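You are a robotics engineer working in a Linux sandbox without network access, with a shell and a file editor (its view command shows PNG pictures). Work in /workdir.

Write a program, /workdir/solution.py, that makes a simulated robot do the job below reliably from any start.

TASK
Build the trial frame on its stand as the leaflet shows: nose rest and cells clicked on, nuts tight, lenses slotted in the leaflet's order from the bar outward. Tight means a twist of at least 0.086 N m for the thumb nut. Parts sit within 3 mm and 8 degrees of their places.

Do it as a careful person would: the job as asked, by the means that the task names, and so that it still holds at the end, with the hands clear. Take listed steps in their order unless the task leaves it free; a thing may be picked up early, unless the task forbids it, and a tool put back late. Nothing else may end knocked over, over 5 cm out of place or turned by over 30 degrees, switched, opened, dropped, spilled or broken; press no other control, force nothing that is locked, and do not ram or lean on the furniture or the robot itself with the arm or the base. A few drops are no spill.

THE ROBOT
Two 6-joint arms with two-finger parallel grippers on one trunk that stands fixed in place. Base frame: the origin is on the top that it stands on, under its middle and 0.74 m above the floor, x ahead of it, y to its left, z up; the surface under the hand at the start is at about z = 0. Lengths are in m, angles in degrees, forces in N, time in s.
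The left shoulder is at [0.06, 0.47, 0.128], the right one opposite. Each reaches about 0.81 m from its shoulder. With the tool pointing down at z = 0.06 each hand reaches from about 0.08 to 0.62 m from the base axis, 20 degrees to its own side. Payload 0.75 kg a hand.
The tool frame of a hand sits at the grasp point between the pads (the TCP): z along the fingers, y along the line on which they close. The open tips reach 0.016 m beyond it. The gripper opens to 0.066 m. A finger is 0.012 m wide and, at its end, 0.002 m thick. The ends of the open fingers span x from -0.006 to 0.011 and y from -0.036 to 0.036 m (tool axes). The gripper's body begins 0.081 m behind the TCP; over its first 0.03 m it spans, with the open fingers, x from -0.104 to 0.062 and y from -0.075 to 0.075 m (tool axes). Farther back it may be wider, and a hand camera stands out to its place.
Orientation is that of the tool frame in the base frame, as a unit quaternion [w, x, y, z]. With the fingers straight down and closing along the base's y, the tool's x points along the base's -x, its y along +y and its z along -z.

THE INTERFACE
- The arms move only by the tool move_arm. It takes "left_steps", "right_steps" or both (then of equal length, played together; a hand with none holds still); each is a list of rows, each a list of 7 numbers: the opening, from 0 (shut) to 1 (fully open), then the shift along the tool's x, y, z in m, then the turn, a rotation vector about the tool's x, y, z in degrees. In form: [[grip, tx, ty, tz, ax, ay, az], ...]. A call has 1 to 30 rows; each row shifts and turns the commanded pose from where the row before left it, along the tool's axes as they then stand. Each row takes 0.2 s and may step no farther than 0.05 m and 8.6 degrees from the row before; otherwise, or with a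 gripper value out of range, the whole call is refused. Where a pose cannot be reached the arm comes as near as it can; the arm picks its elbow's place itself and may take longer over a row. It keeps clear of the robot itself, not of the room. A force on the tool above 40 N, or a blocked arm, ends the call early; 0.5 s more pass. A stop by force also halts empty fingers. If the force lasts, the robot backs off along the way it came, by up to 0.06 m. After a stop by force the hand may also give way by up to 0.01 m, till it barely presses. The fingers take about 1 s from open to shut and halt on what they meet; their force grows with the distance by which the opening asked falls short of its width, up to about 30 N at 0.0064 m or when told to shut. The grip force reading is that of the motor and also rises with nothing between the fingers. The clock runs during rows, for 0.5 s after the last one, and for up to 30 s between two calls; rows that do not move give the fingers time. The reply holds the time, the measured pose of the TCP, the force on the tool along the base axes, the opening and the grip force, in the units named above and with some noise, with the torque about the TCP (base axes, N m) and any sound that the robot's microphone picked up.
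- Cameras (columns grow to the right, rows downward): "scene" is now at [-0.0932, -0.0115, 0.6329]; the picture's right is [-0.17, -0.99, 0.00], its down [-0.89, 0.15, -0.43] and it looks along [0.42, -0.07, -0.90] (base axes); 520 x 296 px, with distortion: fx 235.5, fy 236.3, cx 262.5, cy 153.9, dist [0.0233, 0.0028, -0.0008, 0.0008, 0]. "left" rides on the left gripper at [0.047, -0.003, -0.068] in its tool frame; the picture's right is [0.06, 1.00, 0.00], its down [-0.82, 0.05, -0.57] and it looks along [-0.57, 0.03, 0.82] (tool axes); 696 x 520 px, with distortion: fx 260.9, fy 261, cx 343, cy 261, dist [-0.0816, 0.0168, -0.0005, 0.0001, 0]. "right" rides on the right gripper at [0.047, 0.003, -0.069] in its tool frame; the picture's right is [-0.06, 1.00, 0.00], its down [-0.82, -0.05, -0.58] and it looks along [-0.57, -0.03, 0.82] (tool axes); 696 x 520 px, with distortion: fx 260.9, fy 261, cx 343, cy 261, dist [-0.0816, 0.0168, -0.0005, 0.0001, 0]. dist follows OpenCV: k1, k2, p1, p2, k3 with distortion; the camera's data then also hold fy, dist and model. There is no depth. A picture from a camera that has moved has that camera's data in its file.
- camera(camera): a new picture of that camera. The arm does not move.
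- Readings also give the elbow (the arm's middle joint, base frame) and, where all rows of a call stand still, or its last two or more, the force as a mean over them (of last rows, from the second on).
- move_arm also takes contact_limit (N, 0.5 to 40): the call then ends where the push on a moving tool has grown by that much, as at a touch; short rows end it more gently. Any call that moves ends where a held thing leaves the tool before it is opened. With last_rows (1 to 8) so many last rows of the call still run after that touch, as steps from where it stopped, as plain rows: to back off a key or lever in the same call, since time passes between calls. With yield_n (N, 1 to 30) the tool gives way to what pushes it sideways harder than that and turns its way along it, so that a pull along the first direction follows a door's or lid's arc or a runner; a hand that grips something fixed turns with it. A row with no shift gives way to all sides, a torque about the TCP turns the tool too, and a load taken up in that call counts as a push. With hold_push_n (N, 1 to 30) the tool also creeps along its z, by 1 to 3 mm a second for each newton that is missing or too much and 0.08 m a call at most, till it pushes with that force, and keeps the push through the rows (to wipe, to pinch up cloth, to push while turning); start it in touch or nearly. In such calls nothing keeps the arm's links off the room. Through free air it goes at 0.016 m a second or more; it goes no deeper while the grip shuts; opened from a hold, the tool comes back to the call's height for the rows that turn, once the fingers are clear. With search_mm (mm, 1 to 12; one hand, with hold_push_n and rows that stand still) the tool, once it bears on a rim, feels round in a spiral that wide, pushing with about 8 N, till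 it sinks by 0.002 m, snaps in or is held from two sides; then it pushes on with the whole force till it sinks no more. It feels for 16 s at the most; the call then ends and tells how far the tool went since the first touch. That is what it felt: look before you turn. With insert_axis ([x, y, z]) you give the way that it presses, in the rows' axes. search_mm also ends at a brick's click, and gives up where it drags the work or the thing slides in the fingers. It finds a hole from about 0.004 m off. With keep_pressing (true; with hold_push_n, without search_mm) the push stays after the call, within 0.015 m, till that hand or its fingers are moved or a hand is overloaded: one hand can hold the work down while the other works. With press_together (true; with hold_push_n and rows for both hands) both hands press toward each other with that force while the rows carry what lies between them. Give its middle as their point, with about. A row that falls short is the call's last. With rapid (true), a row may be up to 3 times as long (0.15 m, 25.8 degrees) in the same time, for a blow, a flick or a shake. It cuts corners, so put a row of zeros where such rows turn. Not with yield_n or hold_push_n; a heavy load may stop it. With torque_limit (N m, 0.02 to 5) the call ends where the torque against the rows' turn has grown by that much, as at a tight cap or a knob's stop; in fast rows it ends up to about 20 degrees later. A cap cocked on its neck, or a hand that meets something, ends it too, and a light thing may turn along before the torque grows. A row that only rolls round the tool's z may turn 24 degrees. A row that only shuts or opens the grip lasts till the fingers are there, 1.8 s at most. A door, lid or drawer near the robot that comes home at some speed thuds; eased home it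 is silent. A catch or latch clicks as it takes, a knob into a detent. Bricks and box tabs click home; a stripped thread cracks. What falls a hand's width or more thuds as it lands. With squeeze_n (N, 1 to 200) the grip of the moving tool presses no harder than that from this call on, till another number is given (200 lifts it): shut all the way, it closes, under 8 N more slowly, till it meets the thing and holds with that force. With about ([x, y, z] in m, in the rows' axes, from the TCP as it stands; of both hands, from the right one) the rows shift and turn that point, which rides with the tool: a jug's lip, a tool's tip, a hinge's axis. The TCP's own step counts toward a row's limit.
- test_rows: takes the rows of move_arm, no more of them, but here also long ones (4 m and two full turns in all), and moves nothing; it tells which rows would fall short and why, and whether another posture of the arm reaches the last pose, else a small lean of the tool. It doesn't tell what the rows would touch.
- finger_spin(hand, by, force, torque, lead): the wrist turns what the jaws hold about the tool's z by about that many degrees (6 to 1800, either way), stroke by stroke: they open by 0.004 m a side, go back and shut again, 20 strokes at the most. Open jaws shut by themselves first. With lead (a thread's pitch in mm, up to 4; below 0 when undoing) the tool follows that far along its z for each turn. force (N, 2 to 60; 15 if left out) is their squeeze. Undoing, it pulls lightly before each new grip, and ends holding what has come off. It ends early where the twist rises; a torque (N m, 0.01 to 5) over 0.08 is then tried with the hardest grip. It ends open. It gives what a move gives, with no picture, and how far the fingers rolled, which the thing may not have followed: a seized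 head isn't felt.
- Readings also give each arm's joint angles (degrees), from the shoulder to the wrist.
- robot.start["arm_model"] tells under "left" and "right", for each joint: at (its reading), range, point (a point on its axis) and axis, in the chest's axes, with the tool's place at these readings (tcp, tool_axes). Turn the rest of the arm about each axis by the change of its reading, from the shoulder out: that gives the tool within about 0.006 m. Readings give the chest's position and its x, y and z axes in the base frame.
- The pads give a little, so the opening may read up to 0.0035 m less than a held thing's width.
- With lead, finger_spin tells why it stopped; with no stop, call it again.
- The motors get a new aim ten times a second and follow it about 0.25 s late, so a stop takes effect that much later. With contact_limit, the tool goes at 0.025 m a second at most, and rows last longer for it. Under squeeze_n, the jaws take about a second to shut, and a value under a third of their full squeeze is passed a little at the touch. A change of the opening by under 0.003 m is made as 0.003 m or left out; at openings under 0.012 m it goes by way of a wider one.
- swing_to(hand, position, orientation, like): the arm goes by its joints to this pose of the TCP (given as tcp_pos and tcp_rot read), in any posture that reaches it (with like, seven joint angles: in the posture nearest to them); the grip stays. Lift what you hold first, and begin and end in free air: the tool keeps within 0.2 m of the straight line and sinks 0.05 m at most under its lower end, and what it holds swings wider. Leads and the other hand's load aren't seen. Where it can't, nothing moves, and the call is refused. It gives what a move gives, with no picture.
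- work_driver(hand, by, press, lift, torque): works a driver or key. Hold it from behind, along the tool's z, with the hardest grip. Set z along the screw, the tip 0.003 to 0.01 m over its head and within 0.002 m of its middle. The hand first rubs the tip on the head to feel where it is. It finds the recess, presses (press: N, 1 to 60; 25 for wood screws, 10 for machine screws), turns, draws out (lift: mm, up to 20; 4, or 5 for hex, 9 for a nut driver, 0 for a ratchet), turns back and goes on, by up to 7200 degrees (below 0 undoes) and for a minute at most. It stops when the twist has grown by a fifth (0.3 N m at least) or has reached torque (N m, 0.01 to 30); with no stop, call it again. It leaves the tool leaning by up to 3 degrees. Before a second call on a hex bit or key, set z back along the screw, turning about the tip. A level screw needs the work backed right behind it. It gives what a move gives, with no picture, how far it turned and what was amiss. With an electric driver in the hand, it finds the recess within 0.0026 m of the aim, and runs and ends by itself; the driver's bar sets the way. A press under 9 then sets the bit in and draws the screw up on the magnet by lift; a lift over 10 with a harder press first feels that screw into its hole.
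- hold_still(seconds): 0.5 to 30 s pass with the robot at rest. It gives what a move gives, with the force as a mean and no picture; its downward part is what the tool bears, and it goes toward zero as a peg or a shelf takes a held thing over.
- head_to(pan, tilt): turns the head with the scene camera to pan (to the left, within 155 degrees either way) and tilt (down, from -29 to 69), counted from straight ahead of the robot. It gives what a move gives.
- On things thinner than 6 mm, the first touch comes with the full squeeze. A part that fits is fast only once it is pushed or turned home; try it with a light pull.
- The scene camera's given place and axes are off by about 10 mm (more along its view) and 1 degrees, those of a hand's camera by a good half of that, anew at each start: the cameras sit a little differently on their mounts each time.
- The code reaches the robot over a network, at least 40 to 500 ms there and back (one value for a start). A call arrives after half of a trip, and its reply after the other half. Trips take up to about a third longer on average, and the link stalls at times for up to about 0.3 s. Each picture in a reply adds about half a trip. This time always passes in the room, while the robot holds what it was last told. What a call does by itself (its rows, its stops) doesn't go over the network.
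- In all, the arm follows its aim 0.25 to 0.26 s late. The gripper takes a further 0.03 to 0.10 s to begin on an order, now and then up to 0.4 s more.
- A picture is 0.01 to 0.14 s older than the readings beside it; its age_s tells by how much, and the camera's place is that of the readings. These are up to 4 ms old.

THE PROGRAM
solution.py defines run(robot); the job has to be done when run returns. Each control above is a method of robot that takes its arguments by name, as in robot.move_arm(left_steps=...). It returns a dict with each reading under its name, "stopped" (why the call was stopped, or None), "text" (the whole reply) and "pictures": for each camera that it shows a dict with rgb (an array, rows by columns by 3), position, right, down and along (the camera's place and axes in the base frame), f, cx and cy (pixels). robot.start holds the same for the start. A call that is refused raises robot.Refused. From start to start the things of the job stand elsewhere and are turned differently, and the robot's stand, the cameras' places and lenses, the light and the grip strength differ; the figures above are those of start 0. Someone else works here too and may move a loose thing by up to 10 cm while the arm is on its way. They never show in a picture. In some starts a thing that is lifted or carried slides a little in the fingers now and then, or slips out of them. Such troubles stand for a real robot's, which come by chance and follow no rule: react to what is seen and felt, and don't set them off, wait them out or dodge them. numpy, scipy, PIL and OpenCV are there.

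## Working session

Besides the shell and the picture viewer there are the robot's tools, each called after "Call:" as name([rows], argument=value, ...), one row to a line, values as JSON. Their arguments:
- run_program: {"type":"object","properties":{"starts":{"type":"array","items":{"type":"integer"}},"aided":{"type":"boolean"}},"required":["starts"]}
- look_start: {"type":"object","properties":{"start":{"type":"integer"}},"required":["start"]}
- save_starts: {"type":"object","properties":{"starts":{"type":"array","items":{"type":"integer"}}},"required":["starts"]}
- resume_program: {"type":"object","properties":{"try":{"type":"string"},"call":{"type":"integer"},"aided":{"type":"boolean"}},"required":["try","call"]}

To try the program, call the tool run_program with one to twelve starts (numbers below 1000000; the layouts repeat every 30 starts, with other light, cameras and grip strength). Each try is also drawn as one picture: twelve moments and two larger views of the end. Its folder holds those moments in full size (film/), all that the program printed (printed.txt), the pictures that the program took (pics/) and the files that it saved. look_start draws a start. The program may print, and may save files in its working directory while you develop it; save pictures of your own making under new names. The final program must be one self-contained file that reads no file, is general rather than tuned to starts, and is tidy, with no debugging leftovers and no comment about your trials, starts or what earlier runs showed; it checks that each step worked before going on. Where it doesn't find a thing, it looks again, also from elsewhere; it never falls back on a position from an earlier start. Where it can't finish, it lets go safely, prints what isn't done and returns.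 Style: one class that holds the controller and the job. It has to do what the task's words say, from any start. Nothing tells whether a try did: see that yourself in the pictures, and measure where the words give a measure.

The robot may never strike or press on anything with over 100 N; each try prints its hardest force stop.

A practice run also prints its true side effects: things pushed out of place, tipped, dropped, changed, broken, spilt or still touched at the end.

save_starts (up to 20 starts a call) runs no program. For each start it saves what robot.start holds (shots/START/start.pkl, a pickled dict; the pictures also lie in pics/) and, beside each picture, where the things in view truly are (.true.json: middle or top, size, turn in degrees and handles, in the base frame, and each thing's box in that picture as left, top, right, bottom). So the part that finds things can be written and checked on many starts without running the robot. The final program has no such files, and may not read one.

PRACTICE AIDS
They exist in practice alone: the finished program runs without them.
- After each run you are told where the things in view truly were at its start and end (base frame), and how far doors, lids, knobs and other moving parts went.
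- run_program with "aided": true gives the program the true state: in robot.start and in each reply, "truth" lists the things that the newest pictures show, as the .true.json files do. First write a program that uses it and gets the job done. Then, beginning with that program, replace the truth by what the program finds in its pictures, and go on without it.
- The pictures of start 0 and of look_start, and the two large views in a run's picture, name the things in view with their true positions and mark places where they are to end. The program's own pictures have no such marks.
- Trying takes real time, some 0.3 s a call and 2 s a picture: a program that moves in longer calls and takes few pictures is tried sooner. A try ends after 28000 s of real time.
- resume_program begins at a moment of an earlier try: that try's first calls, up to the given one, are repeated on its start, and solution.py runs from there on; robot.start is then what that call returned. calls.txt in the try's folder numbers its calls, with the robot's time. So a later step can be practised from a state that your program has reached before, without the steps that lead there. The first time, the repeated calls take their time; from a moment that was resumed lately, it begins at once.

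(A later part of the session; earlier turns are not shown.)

```bash
cd /workdir && cat src/g_look.py src/h_travel.py
```

```text
    # -- Looking ---------------------------------------------------------------------------------

    def snap(self, arm, picture=None):
        """A new view through a hand's camera."""
        if picture is None:
            picture = self.robot.camera(camera=arm.name)['pictures'][arm.name]
        self.set_joints(arm, joints_for(arm.name, camera_reading(picture) @ inv(arm.mount)))
        view = make_view(picture, arm.white)
        view.arm, view.pose = arm, self.place_of(arm.camera)
        own = [PALM.solids[0]] + [s for piece in FINGERS + [FINGER_ROOT] for s in both_fingers(piece, arm.opening)]
        mask_out(view, [carry(inv(arm.camera.local), solid) for solid in own])
        other = self.other(arm)
        frames = links(other.name, other.q, other.errors)
        view.hand = [(PALM, frames[6]), (FOREARM, frames[3])] + [
            (FINGER, frames[6] @ np.diag((1, side, 1, 1)) @ pose((0, other.opening / 2, 0))) for side in (1, -1)]
        return view

    def sight(self, view, thing, place):
        """A view with all that may hide a thing in it, if the thing is at that place."""
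        back = inv(view.pose)
        middle = carry(back @ place, thing.shape.middle)
        others = []
        for shape, where in view.hand + [(t.shape, self.place_of(t)) for t in self.things
                                         if t is not thing and t.state != 'unseen']:
            centre = carry(back @ where, shape.middle)
            along = np.clip(centre @ middle / (middle @ middle), 0, 1)
            if np.linalg.norm(centre - along * middle) < shape.radius + thing.shape.radius:
                others.append((shape, back @ where))
        return view, others

    def fit(self, view, thing, leeway=12, place=None, spread=np.zeros(6)):
        """Fit a thing in the newest view of a camera, near where the filter has it or near a place."""
        view.pose = self.place_of(view.arm.camera)
        place = self.place_of(thing) if place is None else place
        moves = adjoint(inv(place)) @ (self.motion_of(thing if thing.state != 'unseen' else None)
                                       - self.motion_of(view.arm.camera))
        cov = moves @ self.cov @ moves.T + self.doubt(thing, spread, place) + 1e-6 * np.eye(6)
        return align([self.sight(view, thing, place)], thing.shape, place, cov, leeway)

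    def accept(self, view, thing, fit, gate=math.inf):
        """Take a fit into the filter, allowing for what is not exact in the shapes and the lens."""
        ray = thing.shape.middle - (inv(fit.place) @ view.pose)[:3, 3]
        far, size = np.linalg.norm(ray), thing.shape.radius
        side = 0.1 + far / 1200
        turn = side / size / RAD
        floor = scatter(pose(thing.shape.middle, pointing(ray, (0.6, 0.7, 0.4))),
                        (side, side, side * max(1.5, far / size), 2 * turn, 2 * turn, turn))
        taken = self.fuse(thing, view.arm.camera, fit, floor, gate)
        view.pose = self.place_of(view.arm.camera)
        return taken

    def shift_to(self, view, thing, fit, spread):
        """A thing is found somewhere else than where it was."""
        self.put(thing, thing.parent, fit.prior, 'loose' if thing.state == 'unseen' else thing.state)
        self.loosen(thing, spread)
        self.accept(view, thing, fit)

    def calibrate(self, arm, picture=None):
        """Find how a camera sits on its hand from the look of the fingers."""
        view = self.snap(arm, picture)
        mask_out(view, [])
        arm.shape = make_shape({'dark': [s for piece in FINGERS for s in both_fingers(piece, arm.opening)]})
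        if self.cov[arm.camera.at, arm.camera.at].trace() > 10:
            given, trials = arm.camera.local, []
            for shift in itertools.product((0, -7, 7), (0,), (0, -9, 9), (0,), (0,), (0,)):
                arm.camera.local = nudge(given, np.array(shift))
                fit = self.fit(view, arm, 60)
                trials.append((fit.support, (inv(fit.place) @ view.pose)[:3, 3].tolist()))
            arm.camera.local = pose(max(trials)[1], given[:3, :3])
        fit = self.fit(view, arm, 6)
        if fit.support > 0.35:
            self.accept(view, arm, fit)
        return fit

    def in_view(self, view, thing):
        """The share of a thing that lies in the clear part of a view."""
        cloud = thing.shape.cloud[::1 + len(thing.shape.cloud) // 200]
        points = carry(inv(view.pose) @ self.place_of(thing), cloud)
        return np.mean(sample(view.clear, project(view, points)) * (points[:, 2] > 15))

    def plate_fit(self, view, plate):
        """The best fit of the stand or a board anywhere in a view, or None."""
        material, half = PLATES[plate.model]
        fits = [self.fit(view, plate, 12, spot @ turn_z(quarter), (15, 15, 0, 0, 0, 6))
                for spot in plate_spots(view, material, half, 2)
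                for quarter in range(0, 360, 90 if half[0] == half[1] else 180)]
        best = max((f for f in fits if f.count > 300 and f.support > 0.5), key=upright_support, default=None)
        return best if best and upright_support(best) > 0.35 else None

    def find_plates(self, view, wanted):
        """Search a view for plates, the plainest first; what stands on one is taken to have moved with it."""
        seen = []
        while True:
            fits = [(plate, self.plate_fit(view, plate)) for plate in wanted if plate not in seen]
            fits = [(plate, fit) for plate, fit in fits if fit]
            if not fits:
                return seen
            plate, fit = max(fits, key=lambda f: f[1].support * min(f[1].count, 450))
            if plate.state == 'unseen' or not self.accept(view, plate, fit, 30):
                self.shift_to(view, plate, fit, (60, 60, 0, 0, 0, 20))
            seen.append(plate)

    def track_plates(self, view):
        """Follow the stand and the boards in a new view; gives those that it shows."""
        seen, missing = [], [plate for plate in self.plates if plate.state == 'unseen']
        for plate in sorted((p for p in self.plates if p not in missing), key=lambda p: -self.in_view(view, p)):
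            if self.in_view(view, plate) < 0.08:
                continue
            self.loosen(plate, (0.15, 0.15, 0, 0, 0, 0.05))
            fit = self.fit(view, plate)
            if fit.support > 0.45 and fit.count > 50 + fit.reach ** 2 and self.accept(view, plate, fit, 30):
                seen.append(plate)
            elif fit.count > 150 and self.in_view(view, plate) > 0.3:
                missing.append(plate)
        return seen + self.find_plates(view, missing)

    def fit_in(self, views, thing, place, spread):
        """Fit a thing in several views, whose poses are taken as they are."""
        return align([self.sight(view, thing, place) for view in views], thing.shape, place,
                     self.doubt(thing, spread, place))

    def vacant(self, thing, place, leeway):
        """Whether a thing could be at a place without being inside another."""
        points, middle = carry(place, thing.shape.cloud[::3]), carry(place, thing.shape.middle)
        if any(np.linalg.norm(blank - middle[:2]) < 10 for blank in thing.blanks):
            return False
        for other in self.things:
            if other is not thing and other.state != 'unseen':
                back = inv(self.place_of(other))
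                twin = other.kind == thing.kind and np.linalg.norm(carry(back, middle) - other.shape.middle) < 6
                if twin or depth_in(other.shape, carry(back, points)).max() > leeway:
                    return False
        return True

    def homes_of(self, thing):
        board, places = HOMES[thing.kind]
        board = next(plate for plate in self.plates if plate.name == board)
        return [self.place_of(board) @ place for place in places]

    def rests_of(self, thing):
        """The ways in which a thing may lie: on a level top, or astray on its holder."""
        astray = [pose(home[:3, 3] * EZ - thing.shape.middle * (1, 1, 0)) for home in HOMES[thing.kind][1][:1]]
        return [resting_pose(thing.shape, unit(up)) for up in RESTS[thing.kind]] + astray

    def best_fit(self, views, thing, places, spread):
        fits = [self.fit_in(views, thing, place, spread) for place in places if self.vacant(thing, place, 4.5)]
        return max((fit for fit in fits if fit.count > 30 and self.vacant(thing, fit.place, 3)), key=merit, default=None)

    def sweep_for(self, views, thing, low, high):
        """The best fit of a thing that lies loose between two corners."""
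        edges = [edge_maps(view, [outline(view, t.shape, inv(view.pose) @ self.place_of(t), step=1.5)
                                  for t in self.things if t is not thing and t.state != 'unseen']) for view in views]
        return self.best_fit(views, thing, sweep(views, edges, thing.shape, self.rests_of(thing), low, high, 24),
                             (3, 3, 2, 7, 7, 8))

    # -- Getting about ---------------------------------------------------------------------------

    def extent(self, arm):
        """Points that span a hand and its load, in the tool's frame."""
        points = hand_hull(max(arm.opening, 66 * arm.grip))
        return np.vstack([points, carry(arm.load.local, arm.load.shape.hull)]) if arm.load else points

    def balls(self, arm, q):
        balls = arm_balls(arm.name, q, arm.errors)
        if arm.load:
            hull = arm.load.shape.hull
            points = carry(links(arm.name, q, arm.errors)[-1] @ arm.load.local, hull[::1 + len(hull) // 12])
            balls = np.vstack([balls, np.c_[points, np.full(len(points), 10)]])
        return balls

    def room_gap(self, balls):
        """How far balls are from the leaflet and the head's mast."""
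        local = carry(inv(self.leaflet @ turn_y(LEAFLET_LEAN)), balls[:, :3])
        nearest = np.clip(local, (0, -LEAFLET_HALF, 0), (150, LEAFLET_HALF, LEAFLET_HEIGHT))
        return min((np.linalg.norm(local - nearest, axis=1) - balls[:, 3]).min(), ball_gap(balls, MAST_BALLS))

    def rise(self, arm, q):
        """The joint path on which a hand goes straight up from q till it is above all that is on the bench."""
        tool = links(arm.name, q, arm.errors)[-1]
        need = CEILING - carry(tool, self.extent(arm))[:, 2].min()
        heights = np.linspace(0, need, 2 + int(need / 10))[1:] if need > 0 else []
        return [q] + [np.clip(joints_for(arm.name, lifted(tool, z), arm.errors), LOWEST, HIGHEST) for z in heights]

    def crossing(self, arm, start, end, tuck):
        """A joint path that stays above the bench, with the arm tucked in on the way by some degrees."""
        path, extent = [], self.extent(arm)
        for share in np.linspace(0, 1, 2 + int((np.abs(end - start).max() + tuck) / 3)):
            q = start + share * (end - start) + tuck * math.sin(math.pi * share) * np.array([0, -1, 0.7, 0, 0, 0])
            q = np.clip(q, LOWEST, HIGHEST)
            while carry(links(arm.name, q, arm.errors)[-1], extent)[:, 2].min() < CEILING - 5 and q[1] > LOWEST[1]:
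                q[1] -= 0.5
            path.append(q)
        return path

    def route(self, arm, q):
        """A path to q that is clear of the room and the other arm, or None."""
        up, down = self.rise(arm, arm.q), self.rise(arm, q)[::-1]
        other = self.balls(self.other(arm), self.other(arm).q)

        def gaps(path):
            return np.array([(self.room_gap(b), ball_gap(b, other)) for b in (self.balls(arm, p) for p in path)])

        least = np.minimum((20, 25), gaps([up[-1], down[0]]).min(0) - 2)
        if gaps(down)[:, 1].min() < 15:
            return None
        for tuck in (0, 12, 25, 45):
            across = self.crossing(arm, up[-1], down[0], tuck)
            if np.all(gaps(across) > least):
                return up + across + down
        return None

    def check(self, arm, stopped):
        if stopped:
            raise Setback(f'the {arm.name} arm was stopped: {stopped}')

    def follow(self, arm, path, pace=32.0):
        self.check(arm, self.move(arm, path, pace))

    def get_free(self, arm):
        """If an arm's commanded pose is in doubt, take it up into free air and set that anew."""
        if not arm.sure:
            arm.aim = arm.q if arm.aim is None else arm.aim
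            path = self.rise(arm, arm.q)
            if len(path) > 1:
                self.follow(arm, path, 20)
            self.anchor(arm)

    def travel(self, arm, q, beside=False):
        """Take an arm to a posture over the top of things; the other arm makes way if it has to."""
        self.get_free(arm)
        other, path = self.other(arm), self.route(arm, q)
        crowded = path is None or ball_gap(self.balls(arm, q), self.balls(other, other.q)) < 90
        if crowded and not beside and np.abs(other.q - PARKED)[:5].max() > 5:
            self.park(other)
            path = self.route(arm, q)
        if path is None:
            raise Setback(f'the {arm.name} arm has no clear way')
        self.follow(arm, path)

    def park(self, arm):
        parked = np.r_[PARKED[:5], np.clip(arm.q[5], -90, 90)]
        self.get_free(arm)
        self.follow(arm, self.route(arm, parked) or self.rise(arm, arm.q) + [parked])

    def viewpoint(self, arm, target, distance, tilts=(0, 12, 24, 36), headings=range(-180, 180, 30), near=None):
        """The handiest posture from which an arm's camera sees a point, with a cost; None if there is none."""
        found, near = [], arm.q if near is None else near
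        for tilt, heading in itertools.product(tilts, headings):
            axes = rot((0, 0, heading)) @ rot((0, 9 - tilt, 0)) @ DOWN
            tool, sight = pose(target - axes @ (distance * SIGHT + arm.mount[:3, 3]), axes), axes @ SIGHT
            too_low = max(0, CEILING - 15 - carry(tool, self.extent(arm))[:, 2].min())
            q = joints_for(arm.name, pose(too_low * sight / sight[2]) @ tool, arm.errors)
            if slack(q) > 3:
                found.append((3 * abs(tilt - tilts[0]) + 0.3 * np.abs(q - near).sum(), tilt, heading, q))
        for cost, _, _, q in sorted(found):
            if self.room_gap(self.balls(arm, q)) > 20:
                return cost, q
        return None
```

```bash
cd /workdir && cat src/i_find.py src/j_plan.py
```

```text
    # -- Finding the parts -----------------------------------------------------------------------

    def track(self, view, thing, spread):
        """Follow a part in a new view, where it was or within a spread of that; tells whether it shows."""
        near = self.fit(view, thing)
        far = self.fit(view, thing, 20, spread=spread) if merit(near) < 0.7 else near
        if merit(near) > max(PLAIN, merit(far) - 0.08) and self.accept(view, thing, near, 25):
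            return True
        if merit(far) < PLAIN + 0.05 or far.count < 1.5 * thing.shape.radius:
            return False
        self.loosen(thing, spread)
        return self.accept(view, thing, far)

    def look(self, arm, *things):
        """Take a picture and follow in it the plates, the hand's load and some parts; view.seen tells which show."""
        view = self.snap(arm)
        view.seen = self.track_plates(view)
        for thing in dict.fromkeys((arm.load, *things)):
            if thing in self.parts and thing.state != 'unseen' and self.track(view, thing, LEEWAY[thing.state]):
                view.seen.append(thing)
        return view

    def look_at(self, target, distance, things=(), arms=None, **angles):
        """Look at a point with the handiest empty hand; gives None where none can."""
        target, options = np.array(target, float), []
        for arm in arms or [arm for arm in self.arms if arm.load is None]:
            found = self.viewpoint(arm, target, distance, **angles)
            if found:
                options.append((found[0] - 0.3 * SIDE[arm.name] * target[1], arm.name, arm, found[1]))
        if not options:
            return None
        arm, q = min(options)[2:]
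        if arm.load is None:
            arm.grip = 1.0
        self.travel(arm, q)
        return self.look(arm, *things)

    def look_around(self, target, distance, count):
        """Views of a point from several sides."""
        views, anchors, headings = [], [], list(range(-180, 180, 30))
        while len(views) < count:
            view = self.look_at(target, distance, tilts=(24, 12, 36, 0), headings=headings)
            if view is None:
                break
            views.append(view)
            plate = next((thing for thing in view.seen if thing in self.plates), None)
            anchors.append((plate, inv(self.place_of(plate)) @ view.pose))
            tool = self.place_of(view.arm)
            headings = [h for h in headings if abs(wrap(h + 90 - yaw_of(tool[:, 1:]))) > 70]
        for view, (plate, local) in zip(views, anchors):
            view.pose = self.place_of(plate) @ local
        return views

    def lay(self, thing, place):
        """Take a part to lie loose at about a place, and to go along with the plate that it is on."""
        middle = carry(place, thing.shape.middle)
        under = [plate for plate in self.plates if plate.state != 'unseen'
                 and np.all(np.abs(carry(inv(self.place_of(plate)), middle)[:2]) < PLATES[plate.name][1])]
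        self.put(thing, under[0] if under else None, place, 'loose')
        self.loosen(thing, (1.5, 1.5, 0.7, 2, 2, 3))

    def lose(self, thing):
        """Note that a part is not where it was."""
        if thing.state != 'unseen':
            thing.last_seen = carry(self.place_of(thing), thing.shape.middle)
            self.put(thing, None, self.place_of(thing), 'unseen')
        thing.examined = thing.done = False
        for arm in self.arms:
            if arm.load is thing:
                arm.load = None

    def search(self, things, middle, half):
        """Look over a square of the bench for parts: first on their holders, then lying loose."""
        views = self.look_around((*middle, 15), 1.6 * half, 3)
        if not views:
            return
        fits = [(thing, self.best_fit(views, thing, [home], (1.5, 1.5, 0.5, 2, 3, 2)))
                for thing in things for home in self.homes_of(thing)]
        for thing, fit in sorted((f for f in fits if f[1]), key=lambda f: -merit(f[1])):
            if thing.state == 'unseen' and merit(fit) > PLAIN + 0.05 and self.vacant(thing, fit.place, 3):
                self.lay(thing, fit.place)
                thing.examined = True
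        for thing in things:
            if thing.state == 'unseen':
                fit = self.sweep_for(views, thing, middle - half, middle + half)
                if fit and merit(fit) > PLAIN:
                    self.lay(thing, fit.place)

    def misfit(self, thing, place):
        """By how much a part at a place is off its seat: the shift of its middle, and its turn."""
        seat = self.place_of(thing.base) @ thing.goal
        off = inv(seat @ pose(thing.shape.middle)) @ place @ pose(thing.shape.middle)
        return off[:3, 3], angle_between(off[:3, 2], EZ) if thing.kind == 'nut' else np.linalg.norm(rotvec(off))

    def in_seat(self, thing, place):
        """Whether a part at a place is on its seat, if not yet quite down."""
        if thing.base.state == 'unseen':
            return False
        shift, turn = self.misfit(thing, place)
        return turn < 10 and np.linalg.norm(shift[:2]) < 3.3 and -4 < shift[2] < SEATS[thing.kind].entry - 2

    def take_place(self, thing, place):
        """Take a part to be where it has been seen."""
        if self.in_seat(thing, place):
            self.put(thing, thing.base, place, 'placed')
            self.loosen(thing, SEATS[thing.kind].play)
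        else:
            self.lay(thing, place)
        thing.examined = True
        thing.done = thing.state == 'placed' and thing.kind not in FASTENED and self.seated(thing)

    def examine(self, thing):
        """Look closely at a part from several sides and settle how it lies."""
        views = self.look_around(carry(self.place_of(thing), thing.shape.middle), 110 + 1.3 * thing.shape.radius, 3)
        place = self.place_of(thing)
        middle = carry(place, thing.shape.middle)[:2]
        if not views:
            fits = []
        elif thing.state == 'placed':
            shifts = itertools.product((0,), (0, -7, 7), (0, 7))
            fits = [self.fit_in(views, thing, place @ pose(shift), LEEWAY['placed']) for shift in shifts]
        else:
            fits = [self.best_fit(views, thing, [place], (3, 3, 2, 7, 7, 8)),
                    self.sweep_for(views, thing, middle - 30, middle + 30)]
        fit = max((fit for fit in fits if fit), key=merit, default=None)
        if fit is None or merit(fit) < PLAIN:
            self.lose(thing)
            thing.blanks.append(middle)
        else:
            self.take_place(thing, fit.place)

    def find(self, thing):
        """Search for a part where it was last seen and then all over the bench."""
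        spots = [(self.place_of(plate)[:2, 3], 170) for plate in self.plates]
        spots += [(np.array((x, y)), 150) for x in (150, 380) for y in (0, 240, -240)]
        near = self.homes_of(thing)[0][:2, 3] if thing.last_seen is None else thing.last_seen[:2]
        thing.blanks = []
        for middle, half in [(near, 130)] + sorted(spots, key=lambda spot: np.linalg.norm(spot[0] - near)):
            self.search([thing], middle, half)
            if thing.state != 'unseen' and not thing.examined:
                self.examine(thing)
            if thing.state != 'unseen':
                return
        raise Setback(f'the {thing.name} is nowhere to be seen')

    def survey(self):
        """Look over the bench from high up till the stand and both boards have shown."""
        for x, y in (310, -200), (310, 200), (310, 0), (220, -260), (220, 260), (400, -100), (400, 100), (180, 0):
            if all(plate.examined for plate in self.plates) and all(arm.examined for arm in self.arms):
                return
            view = self.look_at((x, y, 0), 400, arms=[arm for arm in self.arms if not arm.examined], headings=(0,))
            if view:
                view.seen += self.find_plates(view, [p for p in self.plates if not p.examined and p not in view.seen])
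                for node in view.seen + [view.arm] * bool(view.seen):
                    node.examined = True
        for plate in self.plates:
            if not plate.examined:
                raise Setback(f'the {plate.name} is nowhere to be seen')

    def get_bearings(self):
        """Calibrate the cameras, then find the stand, the boards, the leaflet and the parts."""
        for arm in self.arms:
            for attempt in range(3):
                if self.calibrate(arm, None if attempt else self.robot.start['pictures'][arm.name]).support > 0.4:
                    break
                self.anchor(arm)
                self.set_grip(arm, 40 - 20 * attempt)
        self.survey()
        for arm in self.arms:
            side = SIDE[arm.name]
            view = self.look_at((540, 60 * side, 100), 400, arms=[arm], tilts=(50,), headings=(-20 * side,))
            leaflet = view and leaflet_pose(view)
            if leaflet is not None:
                self.leaflet = leaflet
                break
        for board, half in (self.parts_board, 180), (self.lens_board, 150):
            kept = [part for part in self.parts if HOMES[part.kind][0] == board.name]
            self.search(kept, self.place_of(board)[:2, 3], half)

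    # -- Planning how to hold a part -------------------------------------------------------------

    def obstacles(self, thing, middle):
        """Points on the other things near a spot."""
        points = np.vstack([carry(self.place_of(other), other.shape.cloud) for other in self.things
                            if other is not thing and other.state not in ('unseen', 'held')])
        return points[np.linalg.norm(points - middle, axis=1) < 260]

    def headroom(self, tool, opening):
        """How far a hand stays above the bench and the plates; the palm is given 6 mm more room."""
        hull = carry(tool, hand_hull(opening))
        floor = np.zeros(len(hull))
        for plate in self.plates:
            over = np.abs(carry(inv(self.place_of(plate)), hull)[:, :2]) < PLATES[plate.name][1]
            floor[over.all(1)] = PLATE_TOP
        return (hull[:, 2] - floor - 6 * (np.arange(len(hull)) < len(PALM.hull))).min()

    def clearance(self, points, tool, narrow, wide):
        """How far a hand stays from some points and from what is under it while it opens from narrow to wide."""
        return min(self.headroom(tool, wide) + 1.2, hand_clearance(carry(inv(tool), points), narrow, wide))

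    def posture_cost(self, arm, tools, margin):
        """What it costs to have the tool at some poses, nearness to the joints' limits and the room counted."""
        postures = [joints_for(arm.name, tool, arm.errors) for tool in tools]
        leeway = min(map(slack, postures))
        if leeway < 2 * margin or np.abs(postures[-1] - postures[0]).max() > 70:
            return math.inf
        free = self.room_gap(arm_balls(arm.name, postures[0], arm.errors))
        return math.inf if free < 6 * margin - 6 else 1.5 * max(0, 15 - leeway) + max(0, 25 - free)

    def way_down(self, arm, tool, width, points, rooms, height, margin):
        """The cost of bringing a hand straight down to a pose and the room to open it by; None if it cannot."""
        lean = angle_between(tool[:3, 2], -EZ)
        cost = math.inf if lean > 66 else self.posture_cost(arm, [tool, lifted(tool, height)], margin)
        if cost == math.inf:
            return None
        for room in rooms:
            wide, clear = min(66, width + room), math.inf
            for z in (0, 7, 16, 30, 50):
                clear = min(clear, self.clearance(points, lifted(tool, z), width, wide))
                if clear < 1.4 * margin:
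                    break
            if clear >= (1.4 * margin if room == rooms[-1] else 2.5):
                return cost + lean ** 2 / 100 + 6 * max(0, 4 - clear) + (rooms[0] - room) / 2, wide
        return None

    def ways_to_pick(self, thing):
        """For each hold (arm, grasp) with which a part can be picked up: its cost and that step."""
        place, ways = self.place_of(thing), {}
        points, own = self.obstacles(thing, place[:3, 3]), carry(place, thing.shape.cloud)
        for arm, grasp, turn in itertools.product(self.arms, grasps_of(thing.model, thing.kind), turns_of(thing.kind)):
            tool = place @ turn @ grasp.tool
            way = abs(tool[2, 1]) < 0.45 and self.way_down(arm, tool, grasp.width, points, (24, 14, 8), 20, 1)
            if way and all(hand_clearance(carry(inv(lifted(tool, z)), own), way[1], way[1]) > 1.5 for z in (5, 12, 22)):
                cost = way[0] + grasp.cost + 40 * abs(tool[2, 1]) + 25 * thing.failed.count((arm, grasp))
                if cost < ways.get((arm, grasp), (math.inf,))[0]:
                    ways[arm, grasp] = cost, functools.partial(self.pick, arm, thing, grasp, turn, way[1])
        return ways

    def way_to_fit(self, thing, points, hold, margin):
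        """The cost of fitting a part with a hold, and that step; None if it cannot be."""
        (arm, grasp), seat, ways = hold, SEATS[thing.kind], []
        for turn in turns_of(thing.kind):
            for drop in range(seat.drop + 1):
                goal = lifted(thing.goal, drop) @ turn
                tool = self.place_of(thing.base) @ goal @ grasp.tool
                way = self.way_down(arm, tool, grasp.width, points, (14, 6), seat.entry - drop + 16, margin)
                if way:
                    ways.append((way[0] + 8 * drop, functools.partial(self.insert, arm, thing, goal, way[1])))
        return min(ways, key=lambda way: way[0], default=None)

    def stance(self, thing, spot, key, width, roll=None, upright=1):
        """The best arm and pose, in the frame of a part's seat, to put a point of an empty hand on a spot."""
        seat = self.place_of(thing.base) @ thing.goal
        at = carry(lifted(seat, self.rises(thing).max()), spot)
        points, ways = self.obstacles(thing, at), []
        for arm, lean, heading in itertools.product(self.arms, (0, 3, 6, 10, 15, 22), range(0, 360, 20)):
            outward = unit((at - arm_base(arm.name, arm.errors)[:3, 3]) * (1, 1, 0))
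            tool = pose(at, rot(lean * np.cross(outward, EZ)) @ rot((0, 0, heading)) @ DOWN) @ pose(-key)
            way = self.way_down(arm, tool, width, points, (12 * bool(width),), 19, 0.5)
            if way:
                q = joints_for(arm.name, tool, arm.errors)
                cost = way[0] + upright * lean + (np.abs(q - arm.q).sum() / 30 if roll is None else abs(q[5] - roll) / 4)
                ways.append((cost, len(ways), arm, inv(lifted(seat, self.rises(thing).max())) @ tool))
        if not ways:
            raise Setback(f'no hand gets at the {thing.name}')
        return min(ways)[2:]

    def meeting(self, thing, giver, taker):
        """A pose of a part in free air at which two holds can have it at once, with its cost; None if there is none."""
        left, right = (dict((giver, taker))[arm].tool[:3, 2] for arm in self.arms)
        across = unit(right - left)
        ahead = unit(np.cross(across, 0.01 * giver[1].tool[:3, 0] - left - right))
        axes = np.c_[ahead, across, np.cross(ahead, across)]
        found = []
        for roll, pitch, yaw in itertools.product((0, -20, 20, -40, 40), (0, -30, 30, -60, 60), (0, -30, 30)):
            place = pose(MEETING, rot((0, 0, yaw)) @ rot((roll, 0, 0)) @ rot((0, pitch, 0)) @ axes.T) @ pose(-thing.shape.middle)
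            cost = (abs(roll) + abs(pitch) + abs(yaw)) / 10
            for arm, grasp in giver, taker:
                tools = [place @ grasp.tool @ pose((0, 0, -back)) for back in (0, STAND_OFF)]
                low = carry(tools[0], hand_hull(66))[:, 2].min() < CEILING
                cost += math.inf if low or cost == math.inf else self.posture_cost(arm, tools, 3)
            found.append((cost, len(found), place))
            if cost < 5:
                break
        cost, _, place = min(found)
        return None if cost == math.inf else (cost, place)

    def bare_spots(self, thing):
        """Spots of the bench with nothing near, the roomiest first."""
        points = self.obstacles(thing, np.array([230, 0, 0]))[::9, :2]
        spots = level_grid(np.arange(130, 420, 15.0), np.arange(-150, 151, 15.0), 0).reshape(-1, 3)
        room = np.linalg.norm(spots[:, None, :2] - points, axis=2).min(1)
        for plate in self.plates:
            room[np.all(np.abs(carry(inv(self.place_of(plate)), spots)[:, :2]) < PLATES[plate.name][1], 1)] = 0
        room[np.hypot(spots[:, 0] - 230, spots[:, 1]) > 200] = 0
        best = np.argsort(np.abs(spots[:, 1]) / 8 + np.abs(spots[:, 0] - 220) / 8 - np.minimum(room, thing.shape.radius + 60))
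        return [spots[k] for k in best if room[k] > thing.shape.radius + 15][:40:8]

    def way_to_pass(self, thing, spots, giver, taker):
        """The cost of going from one hold to another, in the air or by way of the bench, and that step."""
        if giver[0] is not taker[0] and hands_apart(giver[1], taker[1]) > 4:
            found = self.meeting(thing, giver, taker)
            if found:
                cost = 60 + found[0] + 8 * (8 - hands_apart(giver[1], taker[1]))
                return cost, functools.partial(self.hand_over, thing, taker[1], found[1])
        rests = [rests_for(thing.model, thing.kind, grasp) for _, grasp in (giver, taker)]
        for k, (spot, points), yaw in itertools.product(set(rests[0]) & set(rests[1]), spots, range(0, 360, 30)):
            place, cost = turn_z(yaw, spot) @ rests[0][k], 90
            for arm, grasp in giver, taker:
                way = cost < math.inf and self.way_down(arm, place @ grasp.tool, grasp.width, points, (14,), 20, 0.7)
                cost += way[0] if way else math.inf
            if cost < math.inf:
                return cost, functools.partial(self.lay_down, giver[0], thing, place)
        return None

    def plan(self, thing):
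        """The first step of the best way to get a part to its place, changing the hold up to twice."""
        points = self.obstacles(thing, (self.place_of(thing.base) @ thing.goal)[:3, 3])
        if thing.state == 'held':
            hold = thing.parent, Node(tool=inv(thing.local), width=thing.width, cost=0)
            way = self.way_to_fit(thing, points, hold, 0.2)
            if way:
                return way[1]
            layer = {hold: (0, None)}
        else:
            layer = self.ways_to_pick(thing)
        holds = list(itertools.product(self.arms, grasps_of(thing.model, thing.kind)))
        ends = {hold: way[0] for hold in holds if (way := self.way_to_fit(thing, points, hold, 1))}
        spots = [(spot, self.obstacles(thing, spot)) for spot in self.bare_spots(thing)]

        def onward(layer, takers, enough):
            reached = {}
            for giver, taker in sorted(itertools.product(layer, takers), key=lambda p: layer[p[0]][0] + takers[p[1]]):
                way = self.way_to_pass(thing, spots, giver, taker) if taker not in reached else None
                if way:
                    reached[taker] = layer[giver][0] + way[0] + taker[1].cost, layer[giver][1] or way[1]
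                if len(reached) == enough:
                    break
            return reached

        arrived = {hold: way for hold, way in layer.items() if hold in ends} or onward(layer, ends, 6)
        if not arrived:
            arrived = onward(onward(layer, {hold: hold[1].cost for hold in holds}, 150), ends, 6)
        if not arrived:
            raise Setback(f'there is no way to get the {thing.name} to its place')
        return arrived[min(arrived, key=lambda hold: arrived[hold][0] + ends[hold])][1]
```

```bash
cd /workdir && cat src/k_hands.py src/l_job.py; cat x_log.py x_exp.py
```

```text
    # -- Handling the parts ----------------------------------------------------------------------

    def hover(self, arm, tool):
        """Travel to straight above a pose, with the hand and its load over the top of things."""
        height = max(30, CEILING - 10 - carry(tool, self.extent(arm))[:, 2].min())
        self.travel(arm, np.clip(joints_for(arm.name, lifted(tool, height), arm.errors), LOWEST, HIGHEST))

    def glide(self, arm, tool, pace=12.0):
        self.follow(arm, self.line_to(arm, tool), pace)

    def back_off(self, arm, direction, distance):
        """Move straight away from something, whatever the commanded pose is."""
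        self.move(arm, self.line_to(arm, pose(distance * direction) @ self.place_of(arm)), 10, learn=False)

    def see(self, arm, thing, *others):
        """Look at a part or a plate that has to show, and to be where it was; the hand's load has to show too."""
        def middle():
            return inv(self.place_of(arm)) @ self.place_of(thing) @ pose(thing.shape.middle)

        was = middle()
        view = self.look(arm, thing, *others)
        for wanted in thing, arm.load:
            if wanted and wanted not in view.seen:
                wanted.examined = False
                raise Setback(f'the {wanted.name} does not show')
        shift, turn = np.linalg.norm(np.split(gap(middle(), was), 2), axis=1)
        if thing is not arm.load and (shift > 12 or (turn > 12 and thing.kind != 'nut')):
            raise Setback(f'the {thing.name} has moved')
        return view

    def approach(self, arm, target, along, keys, things, tolerance, aside=np.zeros(3)):
        """Bring the tool exactly to a pose from a little way off, looking first. The target gives that pose."""
        def before(distance, share=0):
            return pose(share * aside - distance * along) @ target()

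        for attempt in range(3):
            trim = arm.trim if attempt else np.zeros(6)
            self.glide(arm, before(16, 1), 10)
            if attempt == 0:
                self.see(arm, *things)
            arm.trim = trim
            for distance, share in (12, 0.3), (8.5, 0), (5.5, 0), (2.5, 0), (0, 0):
                self.check(arm, self.inch(arm, before(distance, share), keys.mean(0), along))
            if np.linalg.norm(self.aside(arm, target(), keys, along), axis=1).max() < tolerance + 0.4 * attempt:
                return
        raise Setback(f'the {arm.name} hand does not come into line')

    def lower(self, arm, tool, key, depth, push):
        """Go on down to some depth below a pose, or till the hand presses on something or a clip snaps.

        Gives how high above the pose the key point of the tool stays.
        """
        def height(place):
            return (carry(place, key) - carry(tool, key))[2]

        asked, here = height(links(arm.name, arm.wanted, arm.errors)[-1]), height(self.place_of(arm))
        limit = min(arm.force[2] + push, 33)
        while here > 0.4 - depth and asked > here - 12 - push and 'snap' not in self.heard:
            asked -= np.clip(here + depth, 0.8, 3 if arm.force[2] < 22 else 1.5)
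            self.check(arm, self.inch(arm, lifted(tool, asked), key, -EZ, steer=False))
            last, here = here, height(self.place_of(arm))
            self.note('lower', float(asked), float(here), arm.force)
            if arm.force[2] > limit and last - here < 1.2:
                break
        return here

    def take_hold(self, arm, thing, grasp):
        """Shut the fingers on a part, which they turn and centre between them."""
        self.set_grip(arm, 0)
        if not max(0.8, grasp.width - 4.5) < arm.opening < grasp.width + 1.5:
            raise Setback(f'the {thing.name} is not between the fingers as it should be')
        local, pinch = inv(self.place_of(arm)) @ self.place_of(thing), carry(grasp.tool, BITE)
        axis = local[:3, :3] @ grasp.tool[:3, 1]
        turned = rot(unit(np.cross(axis, EY)) * angle_between(axis, EY)) @ local[:3, :3]
        local = pose(carry(local, pinch) * (1, 0, 1), turned) @ pose(-pinch)
        self.put(thing, arm, self.place_of(arm) @ local, 'held')
        self.loosen(thing, (1, 0.4, 1, 1, 3, 1.5))
        arm.load, arm.bite, thing.width, thing.examined = thing, arm.opening, grasp.width, True

    def let_go(self, arm, opening):
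        self.relax(arm)
        arm.load = None
        self.set_grip(arm, opening)
        self.back_off(arm, EZ, 35)

    def pick(self, arm, thing, grasp, turn, opening):
        def target():
            return self.place_of(thing) @ grasp.tool

        self.lay(thing, self.place_of(thing) @ turn)
        thing.failed.append((arm, grasp))
        arm.grip = opening / 66
        self.hover(arm, target())
        self.see(arm, thing)
        self.approach(arm, lambda: lifted(target(), 2), -EZ, BITE[None], [thing], 1.2)
        thing.examined = False
        # Where the fingertips have to come close to the top that the part lies on, they feel for that top.
        spare = self.headroom(target(), opening)
        if self.lower(arm, target(), BITE, 3 if spare < 1 else 0, 4) > 3:
            raise Setback(f'the fingers do not get down beside the {thing.name}')
        self.relax(arm)
        self.take_hold(arm, thing, grasp)
        self.back_off(arm, EZ, 25)
        self.see(arm, thing)
        thing.failed.pop()

    def hand_over(self, thing, grasp, place):
        giver = thing.parent
        taker = self.other(giver)

        def target():
            return self.place_of(thing) @ grasp.tool

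        self.travel(giver, joints_for(giver.name, place @ inv(thing.local), giver.errors))
        self.loosen(thing, CARRIED)
        self.see(giver, thing)
        taker.grip = min(66, grasp.width + 12) / 66
        self.travel(taker, joints_for(taker.name, target() @ pose((0, 0, -STAND_OFF)), taker.errors), beside=True)
        width = thing.width
        try:
            self.see(taker, thing)
            self.glide(taker, target() @ pose((0, 0, -40)))
            self.see(taker, thing)
            self.approach(taker, target, target()[:3, 2], BITE[None], [thing], 1.2)
            self.take_hold(taker, thing, grasp)
        except Setback:
            thing.failed.append((taker, grasp))
            self.set_grip(taker, grasp.width + 12)
            self.back_off(taker, -self.place_of(taker)[:3, 2], STAND_OFF / 2)
            raise
        giver.load = None
        self.set_grip(giver, width + 10)
        self.back_off(giver, -self.place_of(giver)[:3, 2], STAND_OFF)
        self.see(taker, thing)

    def lay_down(self, arm, thing, place):
        """Put a part down on the bench, to take it anew."""
        def target():
            return place @ inv(thing.local)

        self.hover(arm, target())
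        self.loosen(thing, CARRIED)
        self.see(arm, thing)
        self.glide(arm, lifted(target(), 9))
        self.lower(arm, target(), BITE, 4, 4)
        self.lay(thing, place)
        self.let_go(arm, thing.width + 12)
        thing.examined = thing in self.look(arm, thing).seen

    def set_aside(self, arm):
        """Put down on a bare spot, by feel, what a hand holds in a way that is not known."""
        thing, spot = arm.load, self.bare_spots(arm.load)[0]
        self.travel(arm, self.viewpoint(arm, spot, 150, tilts=(9,))[1])
        self.glide(arm, lifted(self.place_of(arm), -10))
        self.lower(arm, lifted(self.place_of(arm), 20 - self.place_of(arm)[2, 3]), BITE, 0, 4)
        self.lose(thing)
        self.let_go(arm, thing.width + 20)

    # -- Fitting the parts -----------------------------------------------------------------------

    def see_seat(self, arm, thing):
        """Look at the place where a part goes."""
        bar = self.parts[0]
        view = self.see(arm, self.stand, *([bar, thing.base, thing] if thing is not bar else []))
        if thing is not bar and (bar not in view.seen or not self.seated(bar)):
            bar.examined = False
            raise Setback('the bar is not as it was')

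    def rises(self, thing):
        """How high each of the spots on top of a part stands above where it belongs."""
        tops = SEATS[thing.kind].tops
        return (carry(thing.local, tops) - carry(thing.goal, tops))[:, 2]

    def seated(self, thing):
        shift, turn = self.misfit(thing, self.place_of(thing))
        return np.linalg.norm(shift) < 2.6 and turn < 7 and self.rises(thing).max() < 2.4

    def insert(self, arm, thing, goal, opening):
        seat, drop = SEATS[thing.kind], goal[2, 3] - thing.goal[2, 3]

        def target(height=0.0):
            return lifted(self.place_of(thing.base) @ goal @ inv(thing.local), height)

        self.hover(arm, target(seat.entry - drop))
        self.loosen(thing, CARRIED)
        self.see_seat(arm, thing)
        keys, aside = carry(thing.local, seat.keys), seat.behind * self.place_of(thing.base)[:3, 1]
        self.approach(arm, lambda: target(seat.entry - drop + 1.5), -EZ, keys, [self.stand, thing.base], 0.8, aside)
        height = self.lower(arm, target(), keys.mean(0), 0 if seat.drop else 3, 5)
        if height > seat.catch:
            self.loosen(thing, CARRIED)
            self.see(arm, thing, thing.base)
            height = -gap(target(), self.place_of(arm))[2]
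        if height > seat.catch:
            raise Setback(f'the {thing.name} does not go in')
        if thing.kind in CLIPS and np.linalg.norm(carry(inv(thing.local), BITE)[:2]) < 5:
            self.lower(arm, target(height), keys.mean(0), 4, 35)
        thing.done = thing.kind in CLIPS and 'snap' in self.heard
        self.put(thing, thing.base, self.place_of(thing.base) @ lifted(thing.goal, seat.left * (not thing.done)), 'placed')
        self.loosen(thing, seat.play)
        self.let_go(arm, opening)
        self.check_fit(arm, thing)

    def check_fit(self, arm, thing):
        """See how a part sits once the hand has left it."""
        view = self.look(arm, thing.base, thing)
        self.note('sits', thing in view.seen, *self.misfit(thing, self.place_of(thing)), self.rises(thing))
        thing.examined = thing.done or (thing in view.seen and self.in_seat(thing, self.place_of(thing)))
        if thing.examined and thing.kind not in FASTENED and self.seated(thing):
            thing.done = True

    def come_down_on(self, thing, spot, key, width, opening, **preferences):
        """Bring a point of an empty hand to just above a spot of a part that is on its seat."""
        arm, local = self.stance(thing, spot, key, width, **preferences)

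        def target(height=0.0):
            return lifted(self.place_of(thing.base) @ thing.goal @ local, height + self.rises(thing).max())

        arm.grip = opening / 66
        self.hover(arm, target())
        self.see_seat(arm, thing)
        self.approach(arm, lambda: target(3), -EZ, key[None], [self.stand, thing.base, thing], 0.8)
        return arm, target()

    def push_home(self, thing):
        """Press a part down with the shut fingers."""
        rises = self.rises(thing)
        arm, tool = self.come_down_on(thing, SEATS[thing.kind].tops[rises.argmax()], TIP, 0, 0)
        rise = self.rises(thing).max()
        rise += self.lower(arm, tool, TIP, rise + 3.5, 35 if thing.kind in CLIPS else 8)
        thing.done = 'snap' in self.heard if thing.kind in CLIPS else abs(rise) < 2.4 and np.sum(rises > 2.4) < 2
        self.put(thing, thing.base, self.place_of(thing.base) @ thing.goal, 'placed')
        self.loosen(thing, SEATS[thing.kind].play)
        self.relax(arm)
        self.back_off(arm, EZ, 35)
        self.check_fit(arm, thing)
        if not thing.done:
            raise Setback(f'the {thing.name} does not go home')

    def tighten(self, thing):
        arm, tool = self.come_down_on(thing, (0, 0, 6.5), TIP * EZ, 15.6, 28, roll=0, upright=4)
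        self.lower(arm, tool, TIP * EZ, 0, 5)
        self.relax(arm)
        self.spin(arm, thing)

    # -- The job ---------------------------------------------------------------------------------

    def add_parts(self):
        """The parts in the leaflet's order, each with the thing that it goes on and its pose there."""
        sides = (-1, 'left'), (1, 'right')
        bar = self.add_thing('bar', 'bar', self.stand, pose((0, -30, 76)))
        self.add_thing('nose rest', 'nose rest', bar, pose())
        cells = {side: self.add_thing(word + ' cell', 'cell', bar, pose((32 * side, 0, 0))) for side, word in sides}
        for (model, z), (side, word) in itertools.product((('side arm', 0), ('nut', 3)), sides):
            self.add_thing(f'{word} {model}', model, bar, pose((70 * side, 0, z)))
        for slot, side in itertools.product(range(3), cells):
            name = LENS_ORDER[side][slot] + ' lens'
            self.add_thing(name, name, cells[side], pose((0, -12.4 - 7 * slot, -36.3)))
        return self.things[len(self.plates):]

    def recover(self):
        """After a setback: let go of what is not held properly, and get the hands up and free."""
        for arm in self.arms:
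            if arm.load and arm.opening < arm.bite - min(3, arm.bite / 2):
                self.lose(arm.load)
            if arm.load is None and arm.grip == 0:
                self.set_grip(arm, arm.opening + 8)
            path = self.rise(arm, arm.q)
            if len(path) > 1:
                self.move(arm, path, 12, learn=False)

    def review_load(self, arm):
        """Have another look at a part that did not show in the hand, against the bare bench."""
        thing = arm.load
        view = self.look_at(self.bare_spots(thing)[0], 150, arms=[arm])
        thing.examined = view is not None and thing in view.seen
        if not thing.examined:
            self.set_aside(arm)

    def advance(self, thing):
        """Do the next thing that a part needs."""
        holder = next((arm for arm in self.arms if arm.load and arm.load is not thing), None)
        if not all(plate.examined for plate in self.plates):
            self.survey()
        elif thing.state == 'unseen':
            self.find(thing)
        elif thing.state == 'held' and not thing.examined:
            self.review_load(thing.parent)
        elif not thing.examined:
            self.examine(thing)
        elif holder:
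            self.set_aside(holder)
        elif thing.state != 'placed':
            self.plan(thing)()
        elif thing.kind == 'nut':
            self.tighten(thing)
        else:
            self.push_home(thing)

    def work(self):
        """Go on with the first part that is not done, till there is none or one has taken too many steps."""
        while thing := next((part for part in self.parts if not (part.done and part.examined)), None):
            thing.steps, self.heard = thing.steps + 1, ''
            if thing.steps > MOST_STEPS:
                raise Setback(f'the {thing.name} could not be fitted')
            try:
                self.advance(thing)
            except Setback as setback:
                self.note('SETBACK', setback)
                self.recover()

    def build(self):
        self.get_bearings()
        self.work()


import pickle,os,io,time,traceback,re
np.set_printoptions(precision=1,suppress=True,linewidth=190)
class _P(pickle.Pickler):
    def persistent_id(s,o):
        for k,v in SHAPES.items():
            if o is v: return k
        if isinstance(o,SimpleNamespace) and (hasattr(o,'slope_x') or hasattr(o,'planes')): return 'none'
    def reducer_override(s,o):
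        return (SimpleNamespace,(),o.__dict__) if isinstance(o,Node) else NotImplemented
class _U(pickle.Unpickler):
    def persistent_load(s,k): return SHAPES.get(k)
    def find_class(s,m,n): return Node if n in('Node','SimpleNamespace') else super().find_class(m,n)
_SKIP=('robot','logf','shot','now','truth','txt','ncall','depth')
def _dump(B):
    f=io.BytesIO(); _P(f).dump({k:v for k,v in B.__dict__.items() if k not in _SKIP and not callable(v)}); return f.getvalue()
def _s(x):
    if isinstance(x,Node): return x.name if hasattr(x,'name') else f'grasp{carry(x.tool,BITE)}z{x.tool[:3,2]}y{x.tool[:3,1]}'
    if isinstance(x,np.ndarray): return str(twist(x) if x.shape==(4,4) else x)
    if isinstance(x,float): return f'{x:.2f}'
    if isinstance(x,(list,tuple)): return '['+','.join(map(_s,x))+']'
    return '' if callable(x) or isinstance(x,SimpleNamespace) else str(x)
class Logged(FrameBuilder):
    def __init__(s,robot,state=None):
        s.logf=open('log.pkl','wb'); s.txt=open('log.txt','w'); s.shot=s.now=s.ncall=s.depth=0; s.truth=robot.start.get('truth')
        if state is None: super().__init__(robot)
        else: s.__dict__.update(_U(io.BytesIO(state)).load()); s.robot=robot; s.take_readings(robot.start)
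    def note(s,*a): s.txt.write(f'{s.now:6.0f} c{s.ncall} '+' '*s.depth+' '.join(map(_s,a))+'\n'); s.txt.flush()
    def take_readings(s,reply):
        s.now=reply['time']; return super().take_readings(reply)
    def call(s,control,**kw):
        s.ncall+=1; r=super().call(control,**kw)
        extra=[l for l in r.get('text','').split('\n') if l.strip() and not re.match(r'(time|left_|right_|chest|head pan|(left|right) joints allow)',l)]
        if extra or r['stopped']: s.note('  >',control,r['stopped'],' | '.join(extra)[:500])
        return r
    def snap(s,arm,picture=None):
        given=picture is not None
        if not given:
            s.ncall+=1; r=s.robot.camera(camera=arm.name); picture=r['pictures'][arm.name]; s.truth=r.get('truth')
        p={k:v for k,v in picture.items() if k!='rgb'}
        p['png']=cv2.imencode('.png',np.uint8(picture['rgb']))[1] if given else None
        s.shot+=not given
        cov=s.cov; s.cov=np.float32(cov); state=_dump(s); s.cov=cov
        pickle.dump(dict(state=state,picture=p,arm=arm.name,truth=s.truth,time=s.now,shot=s.shot,where=[f.name for f in traceback.extract_stack()[-9:-1] if f.name not in('w','look')]),s.logf); s.logf.flush()
        s.merits=[]
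        return super().snap(arm,picture)
    def fit(s,view,thing,*a,**k):
        f=super().fit(view,thing,*a,**k); s.merits.append((thing,f)); return f
    def look(s,arm,*things):
        was={t:inv(s.place_of(arm))@s.place_of(t) for t in s.things if t.state!='unseen'}
        v=super().look(arm,*things); out=[]
        for t in dict.fromkeys(t for t,f in s.merits):
            F=[f for u,f in s.merits if u is t]; d=''
            if t in was and t in v.seen: g=gap(inv(s.place_of(arm))@s.place_of(t)@pose(t.shape.middle),was[t]@pose(t.shape.middle)); d=f' d{np.linalg.norm(g[:3]):.1f}/{np.linalg.norm(g[3:]):.1f}'
            out.append(('' if t in v.seen else '!')+t.name+' '+','.join(f'{merit(f)*100:.0f}' for f in F[:2])+(f'+{len(F)-2}' if len(F)>2 else '')+f' n{F[0].count}'+d)
        s.merits=[]; s.note(f'#{s.shot}',arm.name[0].upper(),'; '.join(out)); return v
    def aside(s,*a):
        r=super().aside(*a); s.note('aside',np.linalg.norm(r,axis=1)); return r
    def plan(s,thing):
        t=time.process_time()
        r=super().plan(thing); s.note('PLAN',thing.name,f'{time.process_time()-t:.1f}s'); return r
    def best_fit(s,views,thing,places,spread):
        f=super().best_fit(views,thing,places,spread)
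        if f and (len(places)>1 or merit(f)>0.3): s.note('best',thing.name,len(places),float(merit(f)),carry(f.place,thing.shape.middle),'up',f.place[2,:3])
        return f
    def take_hold(s,arm,*a):
        try: super().take_hold(arm,*a)
        finally: s.note('opening',float(arm.opening))
    def advance(s,thing):
        os.makedirs('states',exist_ok=True); open(f'states/{s.ncall}.pkl','wb').write(_dump(s))
        if s.now>LIMIT: raise TimeoutError
        try: super().advance(thing)
        except Setback as e:
            if SKIP and ('no way' in str(e) or thing.steps>=SKIP) and thing.kind!='bar':
                s.note('SKIPPED',thing.name,e); s.recover()
                for a in s.arms:
                    if a.load: s.set_aside(a)
                for t in s.parts:
                    if t is thing or t.base is thing or (thing.kind=='side arm' and t.name==thing.name.replace('side arm','nut')): t.done=t.examined=True
            else: raise
def _wrap(name):
    def w(s,*a,**k):
        s.note(name.upper(),*a); s.depth+=1
        try: return getattr(FrameBuilder,name)(s,*a,**k)
        finally: s.depth-=1
    setattr(Logged,name,w)
for _n in 'pick insert hand_over lay_down examine find search recover park lose tighten push_home check_all survey set_aside review_load'.split():
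    if hasattr(FrameBuilder,_n): _wrap(_n)
LIMIT,SKIP=1e9,0
def run(robot):
    state=open(RESUME,'rb').read() if 'RESUME' in globals() else None
    B=Logged(robot,state)
    try:
        if 'experiment' in globals(): experiment(B)
        elif state is None: B.build()
        else: B.work()
    except Exception: B.note(traceback.format_exc()[-600:])
    B.note('END')

KEYS={46: (np.float64(-0.0784), np.float64(-0.0065), np.float64(0.6465)), 76: (np.float64(-0.078), np.float64(-0.0001), np.float64(0.6467)), 106: (np.float64(-0.0749), np.float64(-0.0099), np.float64(0.6512)), 136: (np.float64(-0.0862), np.float64(-0.0037), np.float64(0.6382)), 166: (np.float64(-0.0881), np.float64(0.0172), np.float64(0.6382)), 196: (np.float64(-0.0745), np.float64(0.0108), np.float64(0.6519)), 226: (np.float64(-0.0892), np.float64(0.0143), np.float64(0.6367)), 256: (np.float64(-0.078), np.float64(0.0044), np.float64(0.6469))}
LIMIT,SKIP=1150,12
def _spin(s,arm,thing):
    def spin(**k):
        q=arm.q; r=s.call('finger_spin',hand=arm.name,**k); arm.sure=False
        s.note('spun',k,q,'->',arm.q,'op',float(arm.opening),'tq',str(r[arm.name+'_torque']),arm.force,'tool',twist(inv(s.place_of(thing.base)@thing.goal)@s.place_of(arm)@pose((0,0,16)))[:3],[k for k in r if not re.match('left|right|chest',k)])
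        s.loosen(thing,(0.1,0.1,1,0,0,0)); s.look(arm,thing.base,thing); s.note('nut',*s.misfit(thing,s.place_of(thing)))
        return r
    def row(*rows):
        r=s.call('move_arm',**{arm.name+'_steps':[list(x) for x in rows]}); s.note('row',rows[0][0],rows[0][6],'q6',float(arm.q[5]),'tq',str(r[arm.name+'_torque']),'op',float(arm.opening)); return r
    by=360 if s.exp==76 else 1800
    for k in range(8 if by==360 else 4):
        r=spin(by=by,force=15,torque=0.1,lead=0.7)
        if r['stopped'] or r.get('fingers rolled',by)<0.5*by and k: break
    Z=[0,0,0,0,0]
    for k in range(3): row([0.42,*Z,-20],[0.42,*Z,0],[0.42,*Z,0])
    for k in range(3): row([0.42,*Z,2],[0.42,*Z,0],[0.42,*Z,0],[0.42,*Z,0])
    row([0,*Z,0])
    for k in range(8):
        r=row([0,*Z,1],[0,*Z,0],[0,*Z,0],[0,*Z,0])
        if abs(r[arm.name+'_torque'][2])>0.25: break
    row([0.42,*Z,0])
    if s.exp==106:
        for t in 0.15,0.22,0.35,0.6: spin(by=360,force=15,torque=t,lead=0.7)
    arm.grip=0.42; s.get_free(arm); thing.done=True; s.check_fit(arm,thing)
Logged.spin=_spin
def experiment(B):
    global LIMIT
    B.exp=next((n for n,p in KEYS.items() if np.allclose(p,B.robot.start['pictures']['scene']['position'])),None)
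    B.get_bearings()
    skip={46:(1,2,3,8,9,10,11,12,13),76:(1,2,3,8,9,10,11,12,13),106:(1,2,3,8,9,10,11,12,13),136:(1,4,5,6,7),166:(1,4,5,6,7)}.get(B.exp,())
    for k in skip: B.parts[k].done=B.parts[k].examined=True
    for p in B.parts:
        if p.state=='loose' and not p.examined: B.examine(p)
    open('scene.pkl','wb').write(_dump(B))
    B.work()
```

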